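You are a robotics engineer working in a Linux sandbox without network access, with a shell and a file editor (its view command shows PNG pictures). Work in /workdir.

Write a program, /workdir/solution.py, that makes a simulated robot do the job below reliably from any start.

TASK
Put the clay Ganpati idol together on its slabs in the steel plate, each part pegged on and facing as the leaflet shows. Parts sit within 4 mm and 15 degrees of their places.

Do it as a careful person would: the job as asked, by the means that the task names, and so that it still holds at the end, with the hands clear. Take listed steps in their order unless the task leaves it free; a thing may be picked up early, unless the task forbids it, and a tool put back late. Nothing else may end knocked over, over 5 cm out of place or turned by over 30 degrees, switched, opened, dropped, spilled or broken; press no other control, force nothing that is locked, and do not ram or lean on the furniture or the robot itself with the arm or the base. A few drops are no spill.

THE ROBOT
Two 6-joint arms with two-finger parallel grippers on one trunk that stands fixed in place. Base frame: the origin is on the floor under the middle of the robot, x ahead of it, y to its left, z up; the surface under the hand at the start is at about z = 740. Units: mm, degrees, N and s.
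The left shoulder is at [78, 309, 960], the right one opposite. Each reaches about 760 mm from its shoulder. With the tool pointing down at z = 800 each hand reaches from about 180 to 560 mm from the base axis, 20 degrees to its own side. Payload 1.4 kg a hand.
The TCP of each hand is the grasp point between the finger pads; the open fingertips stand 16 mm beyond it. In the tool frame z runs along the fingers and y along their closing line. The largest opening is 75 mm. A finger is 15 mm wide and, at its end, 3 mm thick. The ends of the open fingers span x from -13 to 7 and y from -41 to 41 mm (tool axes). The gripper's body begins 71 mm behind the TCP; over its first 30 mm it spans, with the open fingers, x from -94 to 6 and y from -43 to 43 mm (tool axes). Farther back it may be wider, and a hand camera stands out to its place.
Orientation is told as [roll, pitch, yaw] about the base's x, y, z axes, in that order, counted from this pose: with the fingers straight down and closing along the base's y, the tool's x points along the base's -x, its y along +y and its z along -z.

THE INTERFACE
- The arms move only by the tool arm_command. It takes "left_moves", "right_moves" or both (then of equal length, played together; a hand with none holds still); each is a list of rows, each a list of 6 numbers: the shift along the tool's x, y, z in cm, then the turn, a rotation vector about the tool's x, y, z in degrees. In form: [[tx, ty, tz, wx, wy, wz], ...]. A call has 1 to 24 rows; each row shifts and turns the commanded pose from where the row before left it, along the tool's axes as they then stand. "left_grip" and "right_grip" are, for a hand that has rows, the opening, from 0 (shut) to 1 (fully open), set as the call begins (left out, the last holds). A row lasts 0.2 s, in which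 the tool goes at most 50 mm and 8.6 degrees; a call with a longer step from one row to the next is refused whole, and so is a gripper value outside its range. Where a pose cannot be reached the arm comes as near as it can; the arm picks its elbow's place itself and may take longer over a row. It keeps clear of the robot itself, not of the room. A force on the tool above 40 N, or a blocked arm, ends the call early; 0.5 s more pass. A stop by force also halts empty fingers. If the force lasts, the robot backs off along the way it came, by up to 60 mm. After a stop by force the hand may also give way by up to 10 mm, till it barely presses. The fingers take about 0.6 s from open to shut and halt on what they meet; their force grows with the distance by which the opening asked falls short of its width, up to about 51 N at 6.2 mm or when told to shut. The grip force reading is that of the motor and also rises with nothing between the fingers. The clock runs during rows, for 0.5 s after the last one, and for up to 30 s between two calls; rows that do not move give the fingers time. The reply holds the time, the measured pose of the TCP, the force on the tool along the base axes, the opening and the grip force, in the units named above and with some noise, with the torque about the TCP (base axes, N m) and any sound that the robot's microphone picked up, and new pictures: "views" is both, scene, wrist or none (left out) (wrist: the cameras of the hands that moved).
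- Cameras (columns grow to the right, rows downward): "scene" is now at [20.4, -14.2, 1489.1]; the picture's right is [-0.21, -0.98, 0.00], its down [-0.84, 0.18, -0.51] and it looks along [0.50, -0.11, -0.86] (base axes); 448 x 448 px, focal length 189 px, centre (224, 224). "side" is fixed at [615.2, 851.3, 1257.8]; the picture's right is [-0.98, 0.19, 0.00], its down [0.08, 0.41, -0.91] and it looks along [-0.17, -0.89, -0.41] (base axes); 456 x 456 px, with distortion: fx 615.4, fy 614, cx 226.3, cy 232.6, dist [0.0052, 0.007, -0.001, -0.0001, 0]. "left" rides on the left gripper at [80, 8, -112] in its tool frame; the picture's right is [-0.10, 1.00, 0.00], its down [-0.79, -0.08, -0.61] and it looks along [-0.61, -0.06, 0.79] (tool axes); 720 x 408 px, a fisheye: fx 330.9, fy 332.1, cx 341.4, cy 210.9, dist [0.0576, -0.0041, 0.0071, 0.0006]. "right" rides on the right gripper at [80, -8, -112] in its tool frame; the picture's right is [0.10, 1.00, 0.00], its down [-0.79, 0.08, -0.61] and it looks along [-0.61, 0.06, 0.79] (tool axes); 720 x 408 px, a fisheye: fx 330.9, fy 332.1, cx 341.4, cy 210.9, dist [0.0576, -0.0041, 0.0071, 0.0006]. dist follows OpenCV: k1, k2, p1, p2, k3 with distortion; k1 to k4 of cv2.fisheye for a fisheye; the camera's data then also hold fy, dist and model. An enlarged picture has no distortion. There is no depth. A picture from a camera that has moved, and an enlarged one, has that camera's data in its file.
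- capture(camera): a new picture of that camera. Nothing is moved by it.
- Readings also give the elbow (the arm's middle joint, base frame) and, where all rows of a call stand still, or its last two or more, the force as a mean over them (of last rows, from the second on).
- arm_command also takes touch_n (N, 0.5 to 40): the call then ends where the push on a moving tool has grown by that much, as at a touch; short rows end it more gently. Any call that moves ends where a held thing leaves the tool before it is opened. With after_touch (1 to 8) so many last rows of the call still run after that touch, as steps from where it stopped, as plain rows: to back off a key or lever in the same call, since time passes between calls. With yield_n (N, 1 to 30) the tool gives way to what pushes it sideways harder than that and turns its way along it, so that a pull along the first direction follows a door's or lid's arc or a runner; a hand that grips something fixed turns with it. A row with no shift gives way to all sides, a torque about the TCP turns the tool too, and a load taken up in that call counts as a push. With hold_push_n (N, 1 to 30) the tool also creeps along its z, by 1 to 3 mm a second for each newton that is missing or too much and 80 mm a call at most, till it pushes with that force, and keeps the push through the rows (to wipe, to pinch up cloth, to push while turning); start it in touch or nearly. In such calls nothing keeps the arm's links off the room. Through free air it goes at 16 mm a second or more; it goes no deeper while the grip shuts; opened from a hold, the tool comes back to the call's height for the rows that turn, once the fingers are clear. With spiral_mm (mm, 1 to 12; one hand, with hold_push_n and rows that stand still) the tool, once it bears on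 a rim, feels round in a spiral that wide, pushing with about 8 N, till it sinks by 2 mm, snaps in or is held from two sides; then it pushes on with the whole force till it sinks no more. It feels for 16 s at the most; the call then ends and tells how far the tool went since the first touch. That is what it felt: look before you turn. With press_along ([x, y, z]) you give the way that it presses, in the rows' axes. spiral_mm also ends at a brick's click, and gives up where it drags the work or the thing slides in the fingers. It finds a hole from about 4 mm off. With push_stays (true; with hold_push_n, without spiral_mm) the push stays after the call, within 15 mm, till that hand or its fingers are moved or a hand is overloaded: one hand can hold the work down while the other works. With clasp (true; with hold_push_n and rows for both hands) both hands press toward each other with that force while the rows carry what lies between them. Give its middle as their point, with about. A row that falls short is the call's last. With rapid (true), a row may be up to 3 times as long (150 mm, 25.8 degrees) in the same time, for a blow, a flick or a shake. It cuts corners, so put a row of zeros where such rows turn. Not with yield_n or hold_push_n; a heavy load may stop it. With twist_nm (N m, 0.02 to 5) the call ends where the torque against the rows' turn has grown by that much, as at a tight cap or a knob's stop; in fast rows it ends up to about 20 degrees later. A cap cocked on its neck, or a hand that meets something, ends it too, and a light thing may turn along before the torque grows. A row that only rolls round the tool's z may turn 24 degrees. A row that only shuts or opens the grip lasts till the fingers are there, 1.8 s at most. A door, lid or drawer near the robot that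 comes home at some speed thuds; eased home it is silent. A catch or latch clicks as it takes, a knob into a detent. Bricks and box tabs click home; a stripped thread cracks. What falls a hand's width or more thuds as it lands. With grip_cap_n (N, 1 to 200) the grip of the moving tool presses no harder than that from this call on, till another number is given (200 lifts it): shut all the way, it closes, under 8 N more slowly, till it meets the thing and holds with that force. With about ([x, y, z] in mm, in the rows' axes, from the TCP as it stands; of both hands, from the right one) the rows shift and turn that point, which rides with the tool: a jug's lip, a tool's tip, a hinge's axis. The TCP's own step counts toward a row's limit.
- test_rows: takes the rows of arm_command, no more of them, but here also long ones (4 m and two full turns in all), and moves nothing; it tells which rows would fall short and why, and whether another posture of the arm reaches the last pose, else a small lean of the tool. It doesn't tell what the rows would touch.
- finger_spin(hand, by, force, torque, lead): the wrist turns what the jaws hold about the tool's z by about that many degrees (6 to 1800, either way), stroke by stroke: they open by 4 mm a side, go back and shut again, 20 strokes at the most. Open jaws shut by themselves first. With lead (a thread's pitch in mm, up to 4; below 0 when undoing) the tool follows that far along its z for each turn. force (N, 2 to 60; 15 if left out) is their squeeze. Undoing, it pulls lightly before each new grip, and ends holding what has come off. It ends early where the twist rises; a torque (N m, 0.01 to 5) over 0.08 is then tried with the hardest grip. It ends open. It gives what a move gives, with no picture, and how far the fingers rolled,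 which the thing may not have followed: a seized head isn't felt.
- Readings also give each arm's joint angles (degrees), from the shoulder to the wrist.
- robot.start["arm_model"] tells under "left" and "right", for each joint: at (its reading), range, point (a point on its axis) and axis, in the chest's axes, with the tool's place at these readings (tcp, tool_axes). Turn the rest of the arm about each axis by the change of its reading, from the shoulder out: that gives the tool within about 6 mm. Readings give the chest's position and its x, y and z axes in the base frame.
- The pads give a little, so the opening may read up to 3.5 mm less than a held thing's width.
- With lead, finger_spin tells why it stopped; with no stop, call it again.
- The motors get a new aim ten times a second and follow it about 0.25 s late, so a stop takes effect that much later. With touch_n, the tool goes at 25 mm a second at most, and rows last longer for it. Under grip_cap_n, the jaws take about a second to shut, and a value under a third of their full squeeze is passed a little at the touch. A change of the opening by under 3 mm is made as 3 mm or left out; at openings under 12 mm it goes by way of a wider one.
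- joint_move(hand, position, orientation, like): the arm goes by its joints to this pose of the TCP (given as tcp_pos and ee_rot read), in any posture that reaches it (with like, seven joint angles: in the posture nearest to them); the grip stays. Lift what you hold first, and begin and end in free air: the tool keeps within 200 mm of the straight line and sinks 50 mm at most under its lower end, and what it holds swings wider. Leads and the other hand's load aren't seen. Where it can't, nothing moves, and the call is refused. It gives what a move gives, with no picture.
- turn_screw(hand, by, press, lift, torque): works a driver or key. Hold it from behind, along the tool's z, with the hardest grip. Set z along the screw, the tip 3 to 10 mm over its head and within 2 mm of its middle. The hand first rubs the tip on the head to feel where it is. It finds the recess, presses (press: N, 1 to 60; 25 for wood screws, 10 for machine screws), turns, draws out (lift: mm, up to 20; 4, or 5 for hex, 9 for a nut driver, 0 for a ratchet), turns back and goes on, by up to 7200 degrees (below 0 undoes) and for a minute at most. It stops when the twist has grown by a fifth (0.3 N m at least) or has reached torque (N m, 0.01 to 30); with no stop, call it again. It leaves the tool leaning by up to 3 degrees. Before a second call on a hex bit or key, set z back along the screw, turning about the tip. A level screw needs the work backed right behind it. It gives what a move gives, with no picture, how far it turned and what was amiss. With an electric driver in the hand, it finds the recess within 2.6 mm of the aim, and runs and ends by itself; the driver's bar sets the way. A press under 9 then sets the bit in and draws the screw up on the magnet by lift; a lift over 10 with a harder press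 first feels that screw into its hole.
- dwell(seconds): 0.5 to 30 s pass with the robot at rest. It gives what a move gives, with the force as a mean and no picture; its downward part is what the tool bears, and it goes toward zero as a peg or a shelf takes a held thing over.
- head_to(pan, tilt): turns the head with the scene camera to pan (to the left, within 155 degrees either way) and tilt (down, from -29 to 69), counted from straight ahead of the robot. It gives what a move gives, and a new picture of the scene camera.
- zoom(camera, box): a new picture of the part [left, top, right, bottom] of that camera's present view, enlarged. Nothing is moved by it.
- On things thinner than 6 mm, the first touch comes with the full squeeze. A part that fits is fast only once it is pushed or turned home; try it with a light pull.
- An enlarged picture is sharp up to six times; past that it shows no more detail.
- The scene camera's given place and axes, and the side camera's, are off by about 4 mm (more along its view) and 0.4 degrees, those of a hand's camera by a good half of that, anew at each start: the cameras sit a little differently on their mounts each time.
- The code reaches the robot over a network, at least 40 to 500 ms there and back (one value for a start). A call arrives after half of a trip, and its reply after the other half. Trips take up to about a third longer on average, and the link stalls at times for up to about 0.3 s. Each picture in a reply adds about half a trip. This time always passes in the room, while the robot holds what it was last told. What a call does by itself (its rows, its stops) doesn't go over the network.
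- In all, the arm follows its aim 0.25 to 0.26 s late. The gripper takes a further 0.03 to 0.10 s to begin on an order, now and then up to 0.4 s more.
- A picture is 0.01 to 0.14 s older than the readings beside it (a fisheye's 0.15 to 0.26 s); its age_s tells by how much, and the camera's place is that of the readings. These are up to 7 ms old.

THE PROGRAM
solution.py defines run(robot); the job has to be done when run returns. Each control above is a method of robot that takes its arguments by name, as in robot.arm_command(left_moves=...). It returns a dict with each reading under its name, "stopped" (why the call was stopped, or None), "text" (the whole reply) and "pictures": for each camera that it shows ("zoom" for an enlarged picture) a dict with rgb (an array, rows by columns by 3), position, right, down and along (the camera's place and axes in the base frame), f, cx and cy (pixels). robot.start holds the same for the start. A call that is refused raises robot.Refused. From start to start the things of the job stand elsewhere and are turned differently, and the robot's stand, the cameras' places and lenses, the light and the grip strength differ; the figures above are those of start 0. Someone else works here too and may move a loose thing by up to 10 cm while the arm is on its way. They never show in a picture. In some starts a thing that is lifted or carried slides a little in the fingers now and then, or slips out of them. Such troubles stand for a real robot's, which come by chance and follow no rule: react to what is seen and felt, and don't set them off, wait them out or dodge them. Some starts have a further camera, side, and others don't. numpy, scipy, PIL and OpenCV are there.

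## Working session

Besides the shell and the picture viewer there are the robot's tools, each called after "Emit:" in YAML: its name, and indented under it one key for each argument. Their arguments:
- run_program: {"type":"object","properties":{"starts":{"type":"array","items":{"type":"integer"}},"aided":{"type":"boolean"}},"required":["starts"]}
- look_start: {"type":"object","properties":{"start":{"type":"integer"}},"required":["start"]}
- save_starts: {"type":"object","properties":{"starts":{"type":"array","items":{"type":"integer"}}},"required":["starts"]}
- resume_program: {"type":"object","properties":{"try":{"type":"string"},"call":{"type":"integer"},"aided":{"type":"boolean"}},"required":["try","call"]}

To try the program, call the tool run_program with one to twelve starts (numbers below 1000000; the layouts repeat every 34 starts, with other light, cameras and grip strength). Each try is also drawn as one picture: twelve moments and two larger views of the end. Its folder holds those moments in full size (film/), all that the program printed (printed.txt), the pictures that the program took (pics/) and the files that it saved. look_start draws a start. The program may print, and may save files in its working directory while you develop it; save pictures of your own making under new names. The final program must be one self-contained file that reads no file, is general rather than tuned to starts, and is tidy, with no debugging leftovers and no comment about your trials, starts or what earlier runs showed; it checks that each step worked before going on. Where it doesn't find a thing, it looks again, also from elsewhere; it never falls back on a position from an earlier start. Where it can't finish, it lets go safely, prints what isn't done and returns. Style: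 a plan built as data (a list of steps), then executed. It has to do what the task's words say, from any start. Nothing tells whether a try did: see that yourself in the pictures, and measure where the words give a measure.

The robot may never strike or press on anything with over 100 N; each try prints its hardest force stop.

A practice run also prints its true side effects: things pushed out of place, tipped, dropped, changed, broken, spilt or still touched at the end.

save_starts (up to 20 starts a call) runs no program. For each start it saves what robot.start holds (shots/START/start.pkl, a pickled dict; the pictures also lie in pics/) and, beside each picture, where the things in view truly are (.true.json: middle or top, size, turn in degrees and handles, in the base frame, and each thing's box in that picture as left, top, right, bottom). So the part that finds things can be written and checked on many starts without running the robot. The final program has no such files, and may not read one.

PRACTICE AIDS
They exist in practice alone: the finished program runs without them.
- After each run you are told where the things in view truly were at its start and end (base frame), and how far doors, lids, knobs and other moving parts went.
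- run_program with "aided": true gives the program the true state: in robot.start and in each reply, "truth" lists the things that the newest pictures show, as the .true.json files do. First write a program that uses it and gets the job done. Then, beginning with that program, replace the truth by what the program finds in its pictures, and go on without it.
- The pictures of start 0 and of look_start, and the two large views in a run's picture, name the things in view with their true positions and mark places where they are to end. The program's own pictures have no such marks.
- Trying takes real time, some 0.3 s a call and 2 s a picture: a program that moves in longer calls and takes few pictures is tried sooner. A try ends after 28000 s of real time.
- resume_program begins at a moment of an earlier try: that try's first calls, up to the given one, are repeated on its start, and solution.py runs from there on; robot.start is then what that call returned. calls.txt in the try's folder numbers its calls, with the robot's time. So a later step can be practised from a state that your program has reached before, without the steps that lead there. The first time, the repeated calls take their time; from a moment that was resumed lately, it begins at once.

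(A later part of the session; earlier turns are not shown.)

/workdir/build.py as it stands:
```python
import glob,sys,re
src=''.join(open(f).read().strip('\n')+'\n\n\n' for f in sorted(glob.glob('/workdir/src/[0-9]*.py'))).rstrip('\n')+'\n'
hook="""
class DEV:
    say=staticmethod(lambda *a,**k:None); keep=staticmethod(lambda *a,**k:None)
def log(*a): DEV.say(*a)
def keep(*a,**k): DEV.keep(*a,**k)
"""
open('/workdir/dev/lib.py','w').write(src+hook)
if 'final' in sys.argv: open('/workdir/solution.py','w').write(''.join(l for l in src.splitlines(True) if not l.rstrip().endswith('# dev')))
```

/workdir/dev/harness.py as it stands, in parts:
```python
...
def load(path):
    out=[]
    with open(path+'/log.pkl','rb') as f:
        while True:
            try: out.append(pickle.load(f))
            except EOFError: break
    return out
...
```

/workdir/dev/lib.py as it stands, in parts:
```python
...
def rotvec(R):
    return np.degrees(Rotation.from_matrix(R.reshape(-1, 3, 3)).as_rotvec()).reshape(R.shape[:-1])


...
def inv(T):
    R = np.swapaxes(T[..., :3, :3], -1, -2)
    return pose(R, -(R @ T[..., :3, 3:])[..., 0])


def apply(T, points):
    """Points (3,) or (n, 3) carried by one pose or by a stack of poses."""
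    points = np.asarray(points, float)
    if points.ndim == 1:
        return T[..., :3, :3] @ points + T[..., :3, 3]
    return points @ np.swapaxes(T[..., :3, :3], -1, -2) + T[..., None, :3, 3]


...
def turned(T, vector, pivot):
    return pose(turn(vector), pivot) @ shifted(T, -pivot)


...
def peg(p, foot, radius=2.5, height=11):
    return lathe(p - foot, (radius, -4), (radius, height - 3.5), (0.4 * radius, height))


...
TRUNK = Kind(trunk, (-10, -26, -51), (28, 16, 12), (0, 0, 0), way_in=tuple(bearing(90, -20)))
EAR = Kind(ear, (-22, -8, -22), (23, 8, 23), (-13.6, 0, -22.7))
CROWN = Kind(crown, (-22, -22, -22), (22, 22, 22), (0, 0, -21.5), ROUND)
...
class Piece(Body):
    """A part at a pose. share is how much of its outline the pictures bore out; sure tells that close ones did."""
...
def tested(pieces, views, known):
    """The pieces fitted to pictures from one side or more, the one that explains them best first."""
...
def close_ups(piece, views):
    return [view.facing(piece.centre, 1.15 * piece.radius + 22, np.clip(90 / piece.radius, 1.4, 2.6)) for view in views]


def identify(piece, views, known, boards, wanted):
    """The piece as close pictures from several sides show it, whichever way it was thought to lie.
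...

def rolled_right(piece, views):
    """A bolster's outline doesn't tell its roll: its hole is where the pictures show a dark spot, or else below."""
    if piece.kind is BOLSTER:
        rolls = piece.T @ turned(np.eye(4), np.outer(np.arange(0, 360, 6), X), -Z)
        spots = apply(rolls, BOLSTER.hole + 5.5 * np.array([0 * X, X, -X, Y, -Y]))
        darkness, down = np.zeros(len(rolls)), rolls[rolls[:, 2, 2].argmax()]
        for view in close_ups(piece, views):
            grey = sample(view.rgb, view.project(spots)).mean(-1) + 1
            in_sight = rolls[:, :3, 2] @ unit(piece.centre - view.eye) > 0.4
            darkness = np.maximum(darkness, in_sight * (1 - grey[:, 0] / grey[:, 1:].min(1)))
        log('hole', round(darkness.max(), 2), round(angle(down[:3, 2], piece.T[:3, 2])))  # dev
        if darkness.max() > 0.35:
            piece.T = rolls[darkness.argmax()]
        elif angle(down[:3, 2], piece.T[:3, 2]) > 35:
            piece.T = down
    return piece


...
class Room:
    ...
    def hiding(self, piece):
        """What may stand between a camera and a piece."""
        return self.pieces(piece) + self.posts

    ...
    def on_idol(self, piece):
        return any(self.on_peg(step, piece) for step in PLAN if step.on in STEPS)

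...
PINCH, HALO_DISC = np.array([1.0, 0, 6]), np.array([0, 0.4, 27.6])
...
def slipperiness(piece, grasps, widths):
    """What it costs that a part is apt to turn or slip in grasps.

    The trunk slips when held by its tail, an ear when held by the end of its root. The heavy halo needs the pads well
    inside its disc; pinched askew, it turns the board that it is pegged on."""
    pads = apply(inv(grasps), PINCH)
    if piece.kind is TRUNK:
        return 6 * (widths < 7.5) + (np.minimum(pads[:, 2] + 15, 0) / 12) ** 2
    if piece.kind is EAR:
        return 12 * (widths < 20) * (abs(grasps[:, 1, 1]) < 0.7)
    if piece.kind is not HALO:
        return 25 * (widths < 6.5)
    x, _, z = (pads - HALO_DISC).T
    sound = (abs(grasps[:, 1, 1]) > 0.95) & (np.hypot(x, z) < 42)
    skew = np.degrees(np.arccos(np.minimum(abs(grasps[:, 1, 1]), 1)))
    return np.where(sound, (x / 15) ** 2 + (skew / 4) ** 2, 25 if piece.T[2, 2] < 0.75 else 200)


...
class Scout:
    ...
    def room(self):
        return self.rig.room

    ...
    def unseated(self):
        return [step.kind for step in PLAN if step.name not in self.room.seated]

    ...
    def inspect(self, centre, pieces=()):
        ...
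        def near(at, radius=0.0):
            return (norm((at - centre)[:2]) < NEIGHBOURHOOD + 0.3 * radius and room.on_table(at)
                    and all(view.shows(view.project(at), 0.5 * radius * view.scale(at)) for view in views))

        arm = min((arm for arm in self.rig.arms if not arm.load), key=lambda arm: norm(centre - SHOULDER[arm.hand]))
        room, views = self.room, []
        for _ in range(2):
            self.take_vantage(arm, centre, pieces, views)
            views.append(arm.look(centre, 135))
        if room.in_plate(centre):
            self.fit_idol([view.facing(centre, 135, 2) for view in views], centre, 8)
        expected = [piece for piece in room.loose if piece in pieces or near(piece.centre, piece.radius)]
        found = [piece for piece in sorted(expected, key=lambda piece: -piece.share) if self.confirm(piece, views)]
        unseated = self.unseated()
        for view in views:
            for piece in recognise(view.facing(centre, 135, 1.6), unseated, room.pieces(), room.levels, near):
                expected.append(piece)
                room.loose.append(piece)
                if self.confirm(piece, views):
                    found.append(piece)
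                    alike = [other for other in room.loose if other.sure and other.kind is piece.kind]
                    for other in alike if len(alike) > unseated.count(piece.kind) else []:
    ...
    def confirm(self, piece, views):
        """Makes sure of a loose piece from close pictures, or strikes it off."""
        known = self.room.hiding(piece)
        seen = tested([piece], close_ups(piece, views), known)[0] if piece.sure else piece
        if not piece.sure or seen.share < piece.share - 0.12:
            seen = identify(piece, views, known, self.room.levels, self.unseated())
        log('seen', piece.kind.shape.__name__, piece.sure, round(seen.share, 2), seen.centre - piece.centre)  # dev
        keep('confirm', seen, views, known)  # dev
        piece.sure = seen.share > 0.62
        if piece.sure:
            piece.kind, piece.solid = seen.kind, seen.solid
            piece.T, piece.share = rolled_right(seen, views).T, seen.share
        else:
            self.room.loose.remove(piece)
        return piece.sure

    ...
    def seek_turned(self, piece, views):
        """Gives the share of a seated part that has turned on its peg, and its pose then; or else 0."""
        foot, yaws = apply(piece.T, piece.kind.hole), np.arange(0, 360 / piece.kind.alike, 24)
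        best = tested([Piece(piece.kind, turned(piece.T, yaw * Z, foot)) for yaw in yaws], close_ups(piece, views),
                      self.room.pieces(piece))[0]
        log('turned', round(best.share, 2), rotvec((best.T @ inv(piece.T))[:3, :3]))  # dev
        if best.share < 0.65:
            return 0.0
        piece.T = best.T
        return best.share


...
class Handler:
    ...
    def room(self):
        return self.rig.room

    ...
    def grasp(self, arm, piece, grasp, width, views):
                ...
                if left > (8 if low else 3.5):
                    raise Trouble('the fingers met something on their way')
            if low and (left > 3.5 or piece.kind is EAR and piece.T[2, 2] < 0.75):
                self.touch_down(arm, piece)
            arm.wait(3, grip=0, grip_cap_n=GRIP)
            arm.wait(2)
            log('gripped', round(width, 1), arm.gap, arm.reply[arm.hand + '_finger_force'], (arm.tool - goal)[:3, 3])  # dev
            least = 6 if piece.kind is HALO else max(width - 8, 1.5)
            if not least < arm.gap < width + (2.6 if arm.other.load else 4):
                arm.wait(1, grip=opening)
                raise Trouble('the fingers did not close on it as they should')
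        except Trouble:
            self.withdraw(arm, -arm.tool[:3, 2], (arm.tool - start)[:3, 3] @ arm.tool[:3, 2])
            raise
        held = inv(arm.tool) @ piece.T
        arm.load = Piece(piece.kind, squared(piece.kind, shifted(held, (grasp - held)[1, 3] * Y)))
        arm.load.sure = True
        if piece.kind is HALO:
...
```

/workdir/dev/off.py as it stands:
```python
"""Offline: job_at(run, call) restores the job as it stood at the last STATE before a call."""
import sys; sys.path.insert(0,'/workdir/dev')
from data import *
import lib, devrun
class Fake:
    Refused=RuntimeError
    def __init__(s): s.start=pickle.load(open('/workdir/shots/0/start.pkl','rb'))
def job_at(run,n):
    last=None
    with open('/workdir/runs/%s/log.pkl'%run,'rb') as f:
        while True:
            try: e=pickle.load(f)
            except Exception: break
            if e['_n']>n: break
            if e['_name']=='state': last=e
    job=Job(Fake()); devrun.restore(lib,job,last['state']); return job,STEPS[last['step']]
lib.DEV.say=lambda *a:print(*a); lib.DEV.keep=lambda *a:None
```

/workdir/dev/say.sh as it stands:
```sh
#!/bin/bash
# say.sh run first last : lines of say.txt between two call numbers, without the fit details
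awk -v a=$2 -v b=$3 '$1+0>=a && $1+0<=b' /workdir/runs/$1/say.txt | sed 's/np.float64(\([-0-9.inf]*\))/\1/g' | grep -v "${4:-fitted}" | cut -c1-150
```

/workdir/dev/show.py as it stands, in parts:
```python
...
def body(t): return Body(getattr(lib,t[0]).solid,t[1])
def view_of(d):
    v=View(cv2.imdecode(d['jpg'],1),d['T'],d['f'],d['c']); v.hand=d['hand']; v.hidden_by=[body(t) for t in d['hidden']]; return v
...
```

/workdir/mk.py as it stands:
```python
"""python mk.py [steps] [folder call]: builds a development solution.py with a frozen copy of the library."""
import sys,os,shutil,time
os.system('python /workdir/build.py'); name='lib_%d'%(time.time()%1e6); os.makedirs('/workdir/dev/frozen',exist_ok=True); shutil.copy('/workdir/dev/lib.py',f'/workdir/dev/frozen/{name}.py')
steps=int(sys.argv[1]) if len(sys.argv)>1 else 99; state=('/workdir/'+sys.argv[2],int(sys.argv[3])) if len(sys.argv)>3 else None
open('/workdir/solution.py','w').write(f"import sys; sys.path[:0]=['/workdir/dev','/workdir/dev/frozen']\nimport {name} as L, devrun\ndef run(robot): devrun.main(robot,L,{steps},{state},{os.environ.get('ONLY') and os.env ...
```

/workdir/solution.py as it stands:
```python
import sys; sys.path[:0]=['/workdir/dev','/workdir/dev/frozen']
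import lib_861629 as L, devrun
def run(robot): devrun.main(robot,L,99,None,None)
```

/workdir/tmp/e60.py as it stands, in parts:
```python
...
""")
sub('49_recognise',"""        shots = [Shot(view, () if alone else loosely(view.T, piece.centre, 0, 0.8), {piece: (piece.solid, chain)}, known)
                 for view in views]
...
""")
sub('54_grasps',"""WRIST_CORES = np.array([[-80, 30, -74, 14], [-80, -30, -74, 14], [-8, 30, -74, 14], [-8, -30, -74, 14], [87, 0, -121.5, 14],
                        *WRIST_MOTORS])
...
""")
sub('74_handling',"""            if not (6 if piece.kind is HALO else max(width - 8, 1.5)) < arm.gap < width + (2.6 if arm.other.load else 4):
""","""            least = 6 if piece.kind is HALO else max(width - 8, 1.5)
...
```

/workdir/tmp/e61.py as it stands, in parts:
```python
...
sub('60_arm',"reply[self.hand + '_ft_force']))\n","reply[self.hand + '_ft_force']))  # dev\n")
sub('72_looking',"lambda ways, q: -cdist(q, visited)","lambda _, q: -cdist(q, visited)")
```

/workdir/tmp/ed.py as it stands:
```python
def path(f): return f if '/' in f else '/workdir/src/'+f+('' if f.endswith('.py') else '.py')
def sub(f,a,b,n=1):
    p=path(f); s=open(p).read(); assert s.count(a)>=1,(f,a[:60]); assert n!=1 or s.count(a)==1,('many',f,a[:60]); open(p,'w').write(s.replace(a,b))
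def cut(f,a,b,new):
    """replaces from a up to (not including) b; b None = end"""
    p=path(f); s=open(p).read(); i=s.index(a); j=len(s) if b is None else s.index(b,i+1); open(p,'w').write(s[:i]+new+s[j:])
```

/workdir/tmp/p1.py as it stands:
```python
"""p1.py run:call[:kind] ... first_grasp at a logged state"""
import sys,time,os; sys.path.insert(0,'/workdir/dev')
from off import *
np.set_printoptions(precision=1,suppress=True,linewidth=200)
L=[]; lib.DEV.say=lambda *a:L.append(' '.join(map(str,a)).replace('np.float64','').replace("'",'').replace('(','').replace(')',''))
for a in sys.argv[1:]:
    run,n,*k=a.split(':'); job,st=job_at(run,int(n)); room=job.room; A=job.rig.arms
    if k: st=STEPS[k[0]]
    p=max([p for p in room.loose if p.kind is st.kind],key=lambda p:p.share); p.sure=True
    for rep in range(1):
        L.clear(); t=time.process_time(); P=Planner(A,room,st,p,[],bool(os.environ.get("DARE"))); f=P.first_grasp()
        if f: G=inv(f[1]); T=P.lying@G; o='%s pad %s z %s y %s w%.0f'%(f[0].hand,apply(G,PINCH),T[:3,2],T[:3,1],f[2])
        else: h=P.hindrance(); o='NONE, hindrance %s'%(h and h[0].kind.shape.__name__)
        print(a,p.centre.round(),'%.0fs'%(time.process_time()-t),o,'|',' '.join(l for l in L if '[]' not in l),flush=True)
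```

```bash
cd /workdir/tmp && cat > e62.py <<'E'
from ed import *
sub('54_grasps',"""    The trunk slips when held by its tail, an ear when held by the end of its root. The heavy halo needs the pads well
    inside its disc; pinched askew, it turns the board that it is pegged on.\"\"\"
    pads = apply(inv(grasps), PINCH)
""","""    The trunk slips when held by its tail, an ear by the end of its root, the crown by its cone. The heavy halo needs
    the pads well inside its disc; pinched askew, it turns the board that it is pegged on.\"\"\"
    pads = apply(inv(grasps), PINCH)
    if piece.kind is CROWN:
        return 25 * (widths < 34.5) + 4 * (widths < 40)
""")
sub('74_handling',"""            if not least < arm.gap < width + (2.6 if arm.other.load else 4):
""","""            most = 45 if piece.kind is CROWN else width + (2.6 if arm.other.load else 4)
            if not least < arm.gap < most:
""")
sub('49_recognise',"""def rolled_right(piece, views):""","""def spun(piece, views, known):
    \"\"\"The piece as close pictures show it, by however much it has turned on its upright peg.\"\"\"
    foot, yaws = apply(piece.T, piece.kind.hole), np.arange(0, 360 / piece.kind.alike, 24)
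    pieces = [Piece(piece.kind, turned(piece.T, yaw * Z, foot)) for yaw in yaws]
    return tested(pieces, close_ups(piece, views), known)[0]


def rolled_right(piece, views):""")
sub('72_looking',"""        foot, yaws = apply(piece.T, piece.kind.hole), np.arange(0, 360 / piece.kind.alike, 24)
        best = tested([Piece(piece.kind, turned(piece.T, yaw * Z, foot)) for yaw in yaws], close_ups(piece, views),
                      self.room.pieces(piece))[0]
""","""        best = spun(piece, views, self.room.pieces(piece))
""")
sub('72_looking',"""            seen = identify(piece, views, known, self.room.levels, self.unseated())
""","""            pegged = self.room.on_idol(piece) and piece.kind is not TRUNK
            if not (pegged and (seen := spun(piece, views, known)).share > 0.62):
                seen = identify(piece, views, known, self.room.levels, self.unseated())
""")
E
python e62.py; cd ..; python build.py; cat tmp/tw.py; for i in 1; do python tmp/p1.py 028_start148:2660:crown 028_start148:2778:crown 028_start148:2868:crown; done; grep "STATE crown" runs/028_start148/say.txt | head -3
```

```text
import sys,time,glob; sys.path.insert(0,'/workdir/dev')
from show import *
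np.set_printoptions(precision=1,suppress=True,linewidth=200)
import off
for run in sys.argv[1:]:
    L=load('/workdir/runs/'+run); seen=0
    for e in L:
        if e['_name']=='confirm' and e['shots'][0]['things']['p'][0] in ('RIGHT_LEG','LEFT_LEG') and seen<3:
            seen+=1
            k,T=e['shots'][0]['things']['p']; views=[view_of(s['view']) for s in e['shots']]; known=[body(t) for t in e['shots'][0]['blockers']]
            job,_=off.job_at(run,e['_n']); t=time.time()
            r=identify(Piece(getattr(lib,k),T),views,known,job.room.levels,[RIGHT_LEG,LEFT_LEG])
            print(run,e['_n'],k,'up %.2f share %.2f'%(T[2,2],e['share']),'->',r.kind.shape.__name__,'up %.2f share %.2f'%(r.T[2,2],r.share),'%.1fs'%(time.time()-t))
028_start148:2660:crown [ 734. -455.  762.] 8s NONE, hindrance halo | 
028_start148:2778:crown [ 734. -456.  763.] 10s right pad [-1.9 -7.1 -2.4] z [ 0.7 -0.3 -0.6] y [0.6 0.8 0.2] w40 | direct [17.2, right] detours right 8 [51.1, rest, 32.0, rest, 32.2, pass]
028_start148:2868:crown [ 735. -458.  763.] 9s right pad [-0.7 -7.4 -3.7] z [ 0.7 -0.3 -0.6] y [0.5 0.8 0.2] w40 | direct [17.6, right] detours right 6 [51.7, rest, 31.7, rest, 53.2, pass]
2644 t3624 STATE crown cpu 373
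2707 t3719 STATE crown cpu 386
2734 t3760 STATE crown cpu 387
```

```bash
cd /workdir && cat > tmp/sp.py <<'E'
import sys,time,glob; sys.path.insert(0,'/workdir/dev')
from show import *
np.set_printoptions(precision=1,suppress=True,linewidth=200)
import off
run,n=sys.argv[1],int(sys.argv[2])
job,_=off.job_at(run,3923)
for e in load('/workdir/runs/'+run):
    if e['_name']=='confirm' and e['_n']==n:
        views=[view_of(s['view']) for s in e['shots']]; known=[body(t) for t in e['shots'][0]['blockers']]
        p=[p for p in job.room.loose if p.kind is EAR][0]; t=time.time()
        r=spun(p,views,known); print(job.room.on_idol(p),p.centre,r.centre,r.share,rotvec((r.T@inv(p.T))[:3,:3]),time.time()-t)
E
python tmp/sp.py 028_start148 3934; ONLY="crown" python mk.py 99 runs/028_start148 2734; cat solution.py
```

```text
False [ 320.9 -604.9  777.9] [ 325.9 -616.5  778.4] 0.24481826556559147 [16.  13.6  4.8] 0.6353311538696289
import sys; sys.path[:0]=['/workdir/dev','/workdir/dev/frozen']
import lib_867574 as L, devrun
def run(robot): devrun.main(robot,L,99,('/workdir/runs/028_start148', 2734),['crown'])
```

```bash
cd /workdir && sed -i 's/p=\[p for p in job.room.loose if p.kind is EAR\]\[0\]/print([(q.kind.shape.__name__,q.centre,q.sure) for q in job.room.loose]); p=[p for p in job.room.loose if p.kind is EAR and job.room.on_idol(p)][0]/' tmp/sp.py && python tmp/sp.py 028_start148 3934
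```

```text
[('crown', array([ 726. , -454.8,  761.4]), np.True_), ('ear', array([ 320.9, -604.9,  777.9]), np.False_)]Traceback (most recent call last):
  File "/workdir/tmp/sp.py", line 10, in <module>
    print([(q.kind.shape.__name__,q.centre,q.sure) for q in job.room.loose]); p=[p for p in job.room.loose if p.kind is EAR and job.room.on_idol(p)][0]; t=time.time()
                                                                                ~~~~~~~~~~~~~~~~~~~~~~~~~~~~~~~~~~~~~~~~~~~~~~~~~~~~~~~~~~~~~~~~~~~~^^^
IndexError: list index out of range
```

Emit:
resume_program:
  try: "028_start148"
  call: 2734

```text
start 148: the program ran to its end; ended at 3985 s after 144 calls; force stops 0; side effects: idol bolster right on the floor; picture: runs/029_start148/film.png
truly, at the start (base frame, mm): idol base middle [524.0, -137.0, 760.0], turned -90.0 degrees; belly ball middle [525.0, 91.0, 780.0], turned -90.0 degrees; chest piece middle [508.0, -350.0, 773.0], turned 75.0 degrees; right leg middle [350.0, 164.0, 769.0], turned 153.0 degrees; blessing arm middle [438.0, 340.0, 764.0], turned -142.0 degrees; bolster middle [360.0, 338.0, 751.0], turned 13.0 degrees; ear middle [473.0, 244.0, 773.0], turned 176.0 degrees; left leg middle [392.0, -366.0, 769.0], turned 116.0 degrees; open-handed arm middle [398.0, -487.0, 776.0], turned -87.0 degrees; bolster middle [520.0, -467.0, 763.0], turned 3.0 degrees; ear middle [583.0, -517.0, 773.0], turned -164.0 degrees; elephant head middle [655.0, 131.0, 778.0], turned 21.0 degrees; trunk middle [751.0, 234.0, 756.0], turned 104.0 degrees; crown middle [735.0, -451.0, 762.0], turned -90.0 degrees; little modak middle [481.0, -555.0, 763.0], turned 177.0 degrees; little mouse middle [490.0, 188.0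, 761.0], turned 73.0 degrees
truly, at the end (base frame, mm): idol base middle [524.0, -137.0, 760.0], turned -90.0 degrees; belly ball middle [535.0, -137.0, 795.0], turned -89.0 degrees; chest piece middle [535.0, -137.0, 831.0], turned -93.0 degrees; right leg middle [512.0, -100.0, 784.0], turned -90.0 degrees; blessing arm middle [515.0, -85.0, 814.0], turned -87.0 degrees; bolster middle [319.0, -5.0, 10.0], turned 21.0 degrees; ear middle [538.0, -90.0, 860.0], turned 94.0 degrees; left leg middle [514.0, -177.0, 784.0], turned -96.0 degrees; open-handed arm middle [507.0, -192.0, 814.0], turned -92.0 degrees; bolster middle [569.0, -82.0, 778.0], turned 91.0 degrees; ear middle [536.0, -184.0, 861.0], turned -91.0 degrees; elephant head middle [533.0, -137.0, 866.0], turned -77.0 degrees; trunk middle [513.0, -151.0, 835.0], turned -77.0 degrees; crown middle [536.0, -137.0, 901.0], turned -86.0 degrees; little modak middle [482.0, -558.0, 763.0], turned 180.0 degrees; little mouse middle [453.0, -174.0, 764.0], turned -83.0 degrees
crown: the fingers did not close on it as they should
```

```bash
cd /workdir && grep "PICK\|gripped\|TROUBLE\|load " runs/029_start148/say.txt | cut -c1-130; cat > tmp/hy.py <<'E'
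import sys,pickle,numpy as np
for run in sys.argv[2:]:
  out=[]
  with open(f'/workdir/runs/{run}/log.pkl','rb') as f:
    while True:
        try: e=pickle.load(f)
        except EOFError: break
        if e['_name']=='state' and sys.argv[1] in e['state']['seated']:
            S=e['state']['seated']; R=S['slabs'][1][:3,:3].T@S[sys.argv[1]][1][:3,:3]
            out.append('%d %s %.0f'%(e['_n'],e['step'][:9],np.degrees(np.arctan2(R[1,0],R[0,0]))))
  print(run,'; '.join(out))
E
python tmp/hy.py head 028_start148 028_start152; sed -i 's/job,_=off.job_at(run,3923)/job,_=off.job_at(run,3921)/' tmp/sp.py; python tmp/sp.py 028_start148 3934
```

```text
14 t3790 PICK crown right 36 52 
33 t3825 gripped 36.0 0.0 12.0 [16.6 -4.3 24.5]
42 t3838 TROUBLE crown the fingers did not close on it as they should
61 t3859 PICK crown right 39 51 
82 t3898 gripped 38.7 39.6 20.4 [ 1.2 -0.7  1.3]
88 t3908 load 1 0.87 [-0.2  1.3  0.1] [ 0.8 -1.4 -4. ] 39.4
95 t3916 load 1 0.87 [0.6 0.5 1.3] [ 1.9 -0.2 -3.4] 38.9
028_start148 2054 trunk 0; 2099 trunk 0; 2124 trunk 0; 2186 trunk 0; 2231 trunk 0; 2291 right ear -1; 2340 right ear -1; 2425 right ear 11; 2452 right ear 12; 2468 left ear 12; 2505 left ear 12; 2532 left ear 12; 2578 left ear 12; 2644 crown 13; 2707 crown 13; 2734 crown 13; 2778 crown 13; 2823 crown 13; 2868 crown 13; 2909 crown 13; 2947 crown 13; 2993 modak 13; 3035 modak 13; 3095 halo 13; 3141 halo 13; 3237 left bols 13; 3854 trunk 13; 3922 left ear 12
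028_start152 1192 trunk -0; 1237 trunk -0; 1261 trunk -0; 1304 trunk -0; 1393 trunk -7; 1452 right ear -12; 1497 right ear -12; 1554 left ear -1; 1587 left ear -1; 1639 crown -3; 1675 crown -3; 1721 modak -2; 1760 modak -2; 1819 halo -2; 1867 halo -2
[('crown', array([ 726. , -454.8,  761.4]), np.True_), ('trunk', array([ 511. , -152. ,  835.3]), np.True_), ('ear', array([ 320.9, -604.9,  777.9]), np.False_)]Traceback (most recent call last):
  File "/workdir/tmp/sp.py", line 10, in <module>
    print([(q.kind.shape.__name__,q.centre,q.sure) for q in job.room.loose]); p=[p for p in job.room.loose if p.kind is EAR and job.room.on_idol(p)][0]; t=time.time()
                                                                                ~~~~~~~~~~~~~~~~~~~~~~~~~~~~~~~~~~~~~~~~~~~~~~~~~~~~~~~~~~~~~~~~~~~~^^^
IndexError: list index out of range
```

```bash
cd /workdir && bash dev/say.sh 028_start148 3237 3860 "fitted\|arrived\|way " | grep "ear\|trunk\|STATE" | head -20; python - <<'E'
import sys; sys.path.insert(0,'/workdir/dev')
from show import *
for e in load('/workdir/runs/028_start148'):
    if 3236<e['_n']<3900 and e['_name'] in('plan','state'):
        L=e['loose'] if 'loose' in e else e['state']['loose']
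        print(e['_n'],e['_name'],[(p[0],p[1][:3,3].round(),p[3]) for p in L])
E
```

```text
3237 t4463 TROUBLE trunk unseated False
3237 t4463 TROUBLE left ear unseated False
3237 t4463 STATE left bolster cpu 460
3603 t4893 seen ear False 0.34 [50.8  2.  -3.9]
3803 t5130 seen trunk True 0.8 [-0.5  1.4  0.7]
3803 t5130 seen ear True 0.13 [-3.8  1.   0.6]
3816 t5150 seen trunk True 0.8 [ 0.6  0.4 -0.6]
3826 t5164 seen trunk True 0.79 [ 0.3 -0.3 -0.2]
3839 t5180 seen trunk True 0.85 [-0.8  0.2  0.8]
3854 t5205 STATE trunk cpu 530
3237 state [('CROWN', array([ 725., -455.,  763.]), np.True_), ('TRUNK', array([ 514., -144.,  854.]), True), ('EAR', array([ 532., -187.,  860.]), True)]
3257 plan [('CROWN', array([ 725., -455.,  763.]), np.True_), ('TRUNK', array([ 514., -144.,  854.]), True), ('EAR', array([ 532., -187.,  860.]), True)]
3854 state [('CROWN', array([ 726., -455.,  762.]), np.True_), ('TRUNK', array([ 513., -142.,  855.]), np.True_), ('EAR', array([ 321., -605.,  778.]), np.False_)]
```

```bash
cd /workdir/tmp && cat > e63.py <<'E'
from ed import *
sub('54_grasps',"        return 25 * (widths < 34.5) + 4 * (widths < 40)\n","        return 2 * np.maximum(42 - widths, 0)\n")
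sub('72_looking',"""        expected = [piece for piece in room.loose if piece in pieces or near(piece.centre, piece.radius)]
""","""        expected = [piece for piece in room.loose
                    if piece in pieces or near(piece.centre, piece.radius) and not room.on_idol(piece)]
""")
E
python e63.py; cd ..; python build.py; python tmp/p1.py 028_start148:2734:crown 028_start148:2778:crown 028_start146:1700:crown 027_start139:2500:crown 2>&1 | tail -4; cat > tmp/sp.py <<'E'
import sys,time,glob; sys.path.insert(0,'/workdir/dev')
from show import *
np.set_printoptions(precision=1,suppress=True,linewidth=200)
import off
run='028_start148'
job,_=off.job_at(run,3237); p=[p for p in job.room.loose if p.kind is EAR][0]; print(job.room.on_idol(p))
for e in load('/workdir/runs/'+run):
    if e['_name']=='observe' and e['_n']==3922:
        views=[view_of(s['view']) for s in e['shots']]; t=time.time()
        r=spun(p,views,job.room.hiding(p)); print(p.centre,r.centre,r.share,rotvec((r.T@inv(p.T))[:3,:3]),time.time()-t)
E
python tmp/sp.py; for r in 146 147 149 150 152 153 155; do grep -B4 -A1 "TROUBLE" runs/028_start$r/say.txt | grep -v "arrived\|fitted\|way \|STATE\|^--" | sed "s/^/$r /" | cut -c1-140 | grep -B2 TROUBLE | grep -v "^--"; done
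```

```text
028_start148:2734:crown [ 734. -455.  762.] 12s right pad [-3.9 -9.2 -4.1] z [ 0.7 -0.3 -0.6] y [0.5 0.8 0.3] w39 | direct [23.2, right] detours right 5 [59.7, rest, 46.3, rest, 43.2, pass]
028_start148:2778:crown [ 734. -456.  763.] 10s right pad [-4.  -8.6 -4.9] z [ 0.8 -0.1 -0.6] y [-0.1  1.  -0.2] w40 | direct [22.4, right] detours right 8 [56.8, rest, 42.1, rest, 38.2, pass]
028_start146:1700:crown [ 622. -519.  762.] 5s right pad [ 1.8 -0.1 -9.8] z [ 0.4 -0.6 -0.7] y [0.8 0.5 0. ] w43 | direct [6.4, right]
027_start139:2500:crown [ 742. -564.  763.] 4s NONE, hindrance None | 
True
[ 532.2 -187.7  860.2] [ 544.6 -183.6  860.1] 0.7280064570054524 [-2.2  1.4 39.3] 0.795121431350708
146 711 t884 shares 0.49 0.54 [35.7  1. ]
146 718 t892 shares 0.27 0.57 [14.9  2.2]
146 724 t902 TROUBLE mouse it does not lie in the fingers as it did
146 744 t916 shares 0.43 0.56 [30.6  3. ]
146 754 t927 shares 0.24 0.54 [12.8  1.3]
146 760 t936 TROUBLE mouse it does not lie in the fingers as it did
146 2160 t2822 PICK halo right 10 0 
146 2165 t2835 sighted 0.15 [-1.6 -4.  -1.2] [ 0.  -0.3  0.5]
146 2165 t2835 TROUBLE halo it is not where it was seen
147 1344 t2022 PICK trunk left 19 25 
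147 1352 t2044 sighted 0.0 [ 0.1  0.  -0.1] [-0.   0.1 -0.1]
147 1352 t2044 TROUBLE trunk it is not where it was seen
149 1451 t2065 onward [(np.float64(0.5), 'seat')]
149 1453 t2067 STOPPED stopped in row 5 (right hand): the held thing left the tool; the commanded pose is now the measured one
149 1458 t2073 TROUBLE left ear the right arm stopped in row 5 (right hand): the held thing left the tool; the commanded pose is now the mea
150 1121 t1646 gripped 45.7 43.4 16.4 [-0.9 -1.2 -0.7]
150 1126 t1656 STOPPED stopped in row 4 (left hand): the held thing left the tool; the commanded pose is now the measured one
150 1127 t1658 TROUBLE head the left arm stopped in row 4 (left hand): the held thing left the tool; the commanded pose is now the measured 
150 1685 t2483 gripped 5.0 5.9 51.8 [0.7 0.1 0.1]
150 1690 t2492 STOPPED stopped in row 4 (right hand): the held thing left the tool; the commanded pose is now the measured one
150 1691 t2494 TROUBLE right ear the right arm stopped in row 4 (right hand): the held thing left the tool; the commanded pose is now the me
150 1764 t2608 onward [(np.float64(36.3), 'rest'), (np.float64(12.8), 'pass')]
150 1770 t2620 STOPPED stopped in row 12 (left hand): the held thing left the tool; the commanded pose is now the measured one
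150 1775 t2627 TROUBLE right ear the left arm stopped in row 12 (left hand): the held thing left the tool; the commanded pose is now the mea
152 1393 t1826 AUDIT trunk 0.88 [ 6.7 13.8];
152 1393 t1826 TROUBLE trunk unseated False
153 1279 t2063 load 14 0.71 [-0.   0.6 -1.9] [-7.5  5.  -3.5] 4.0
153 1288 t2076 sighted 0.11 [-3.4  8.5  5.2] [ 1.7  1.9 -1.1]
153 1288 t2076 TROUBLE trunk it is not where it was seen
155 1667 t3123 AUDIT right ear 0.88 [3.2 6.5];
155 1667 t3123 TROUBLE right ear unseated False
```

```bash
cd /workdir && for r in runs/028_start*; do grep AUDIT $r/say.txt | tail -1 | grep -o "halo.*"; done | tr '\n' ' '; python tmp/lint.py | grep -v shadow; rm -rf src_030; cp -r src src_030; python mk.py; cat solution.py
```

```text
halo 0.78 [1.  0.2]; halo 0.72 [1.1 0.4]; halo 0.74 [0.8 0.3]; halo 0.78 [0.7 0.3]; halo 0.77 [1.2 0.2]; halo 0.51 [0.6 0.6]; halo 0.68 [0.8 0.8]; halo 0.69 [0.6 0.5]; halo 0.72 [1.  0.5]; halo 0.75 [1.2 0.3]; unused top ['run']
attrs never read []
import sys; sys.path[:0]=['/workdir/dev','/workdir/dev/frozen']
import lib_870996 as L, devrun
def run(robot): devrun.main(robot,L,99,None,None)
```

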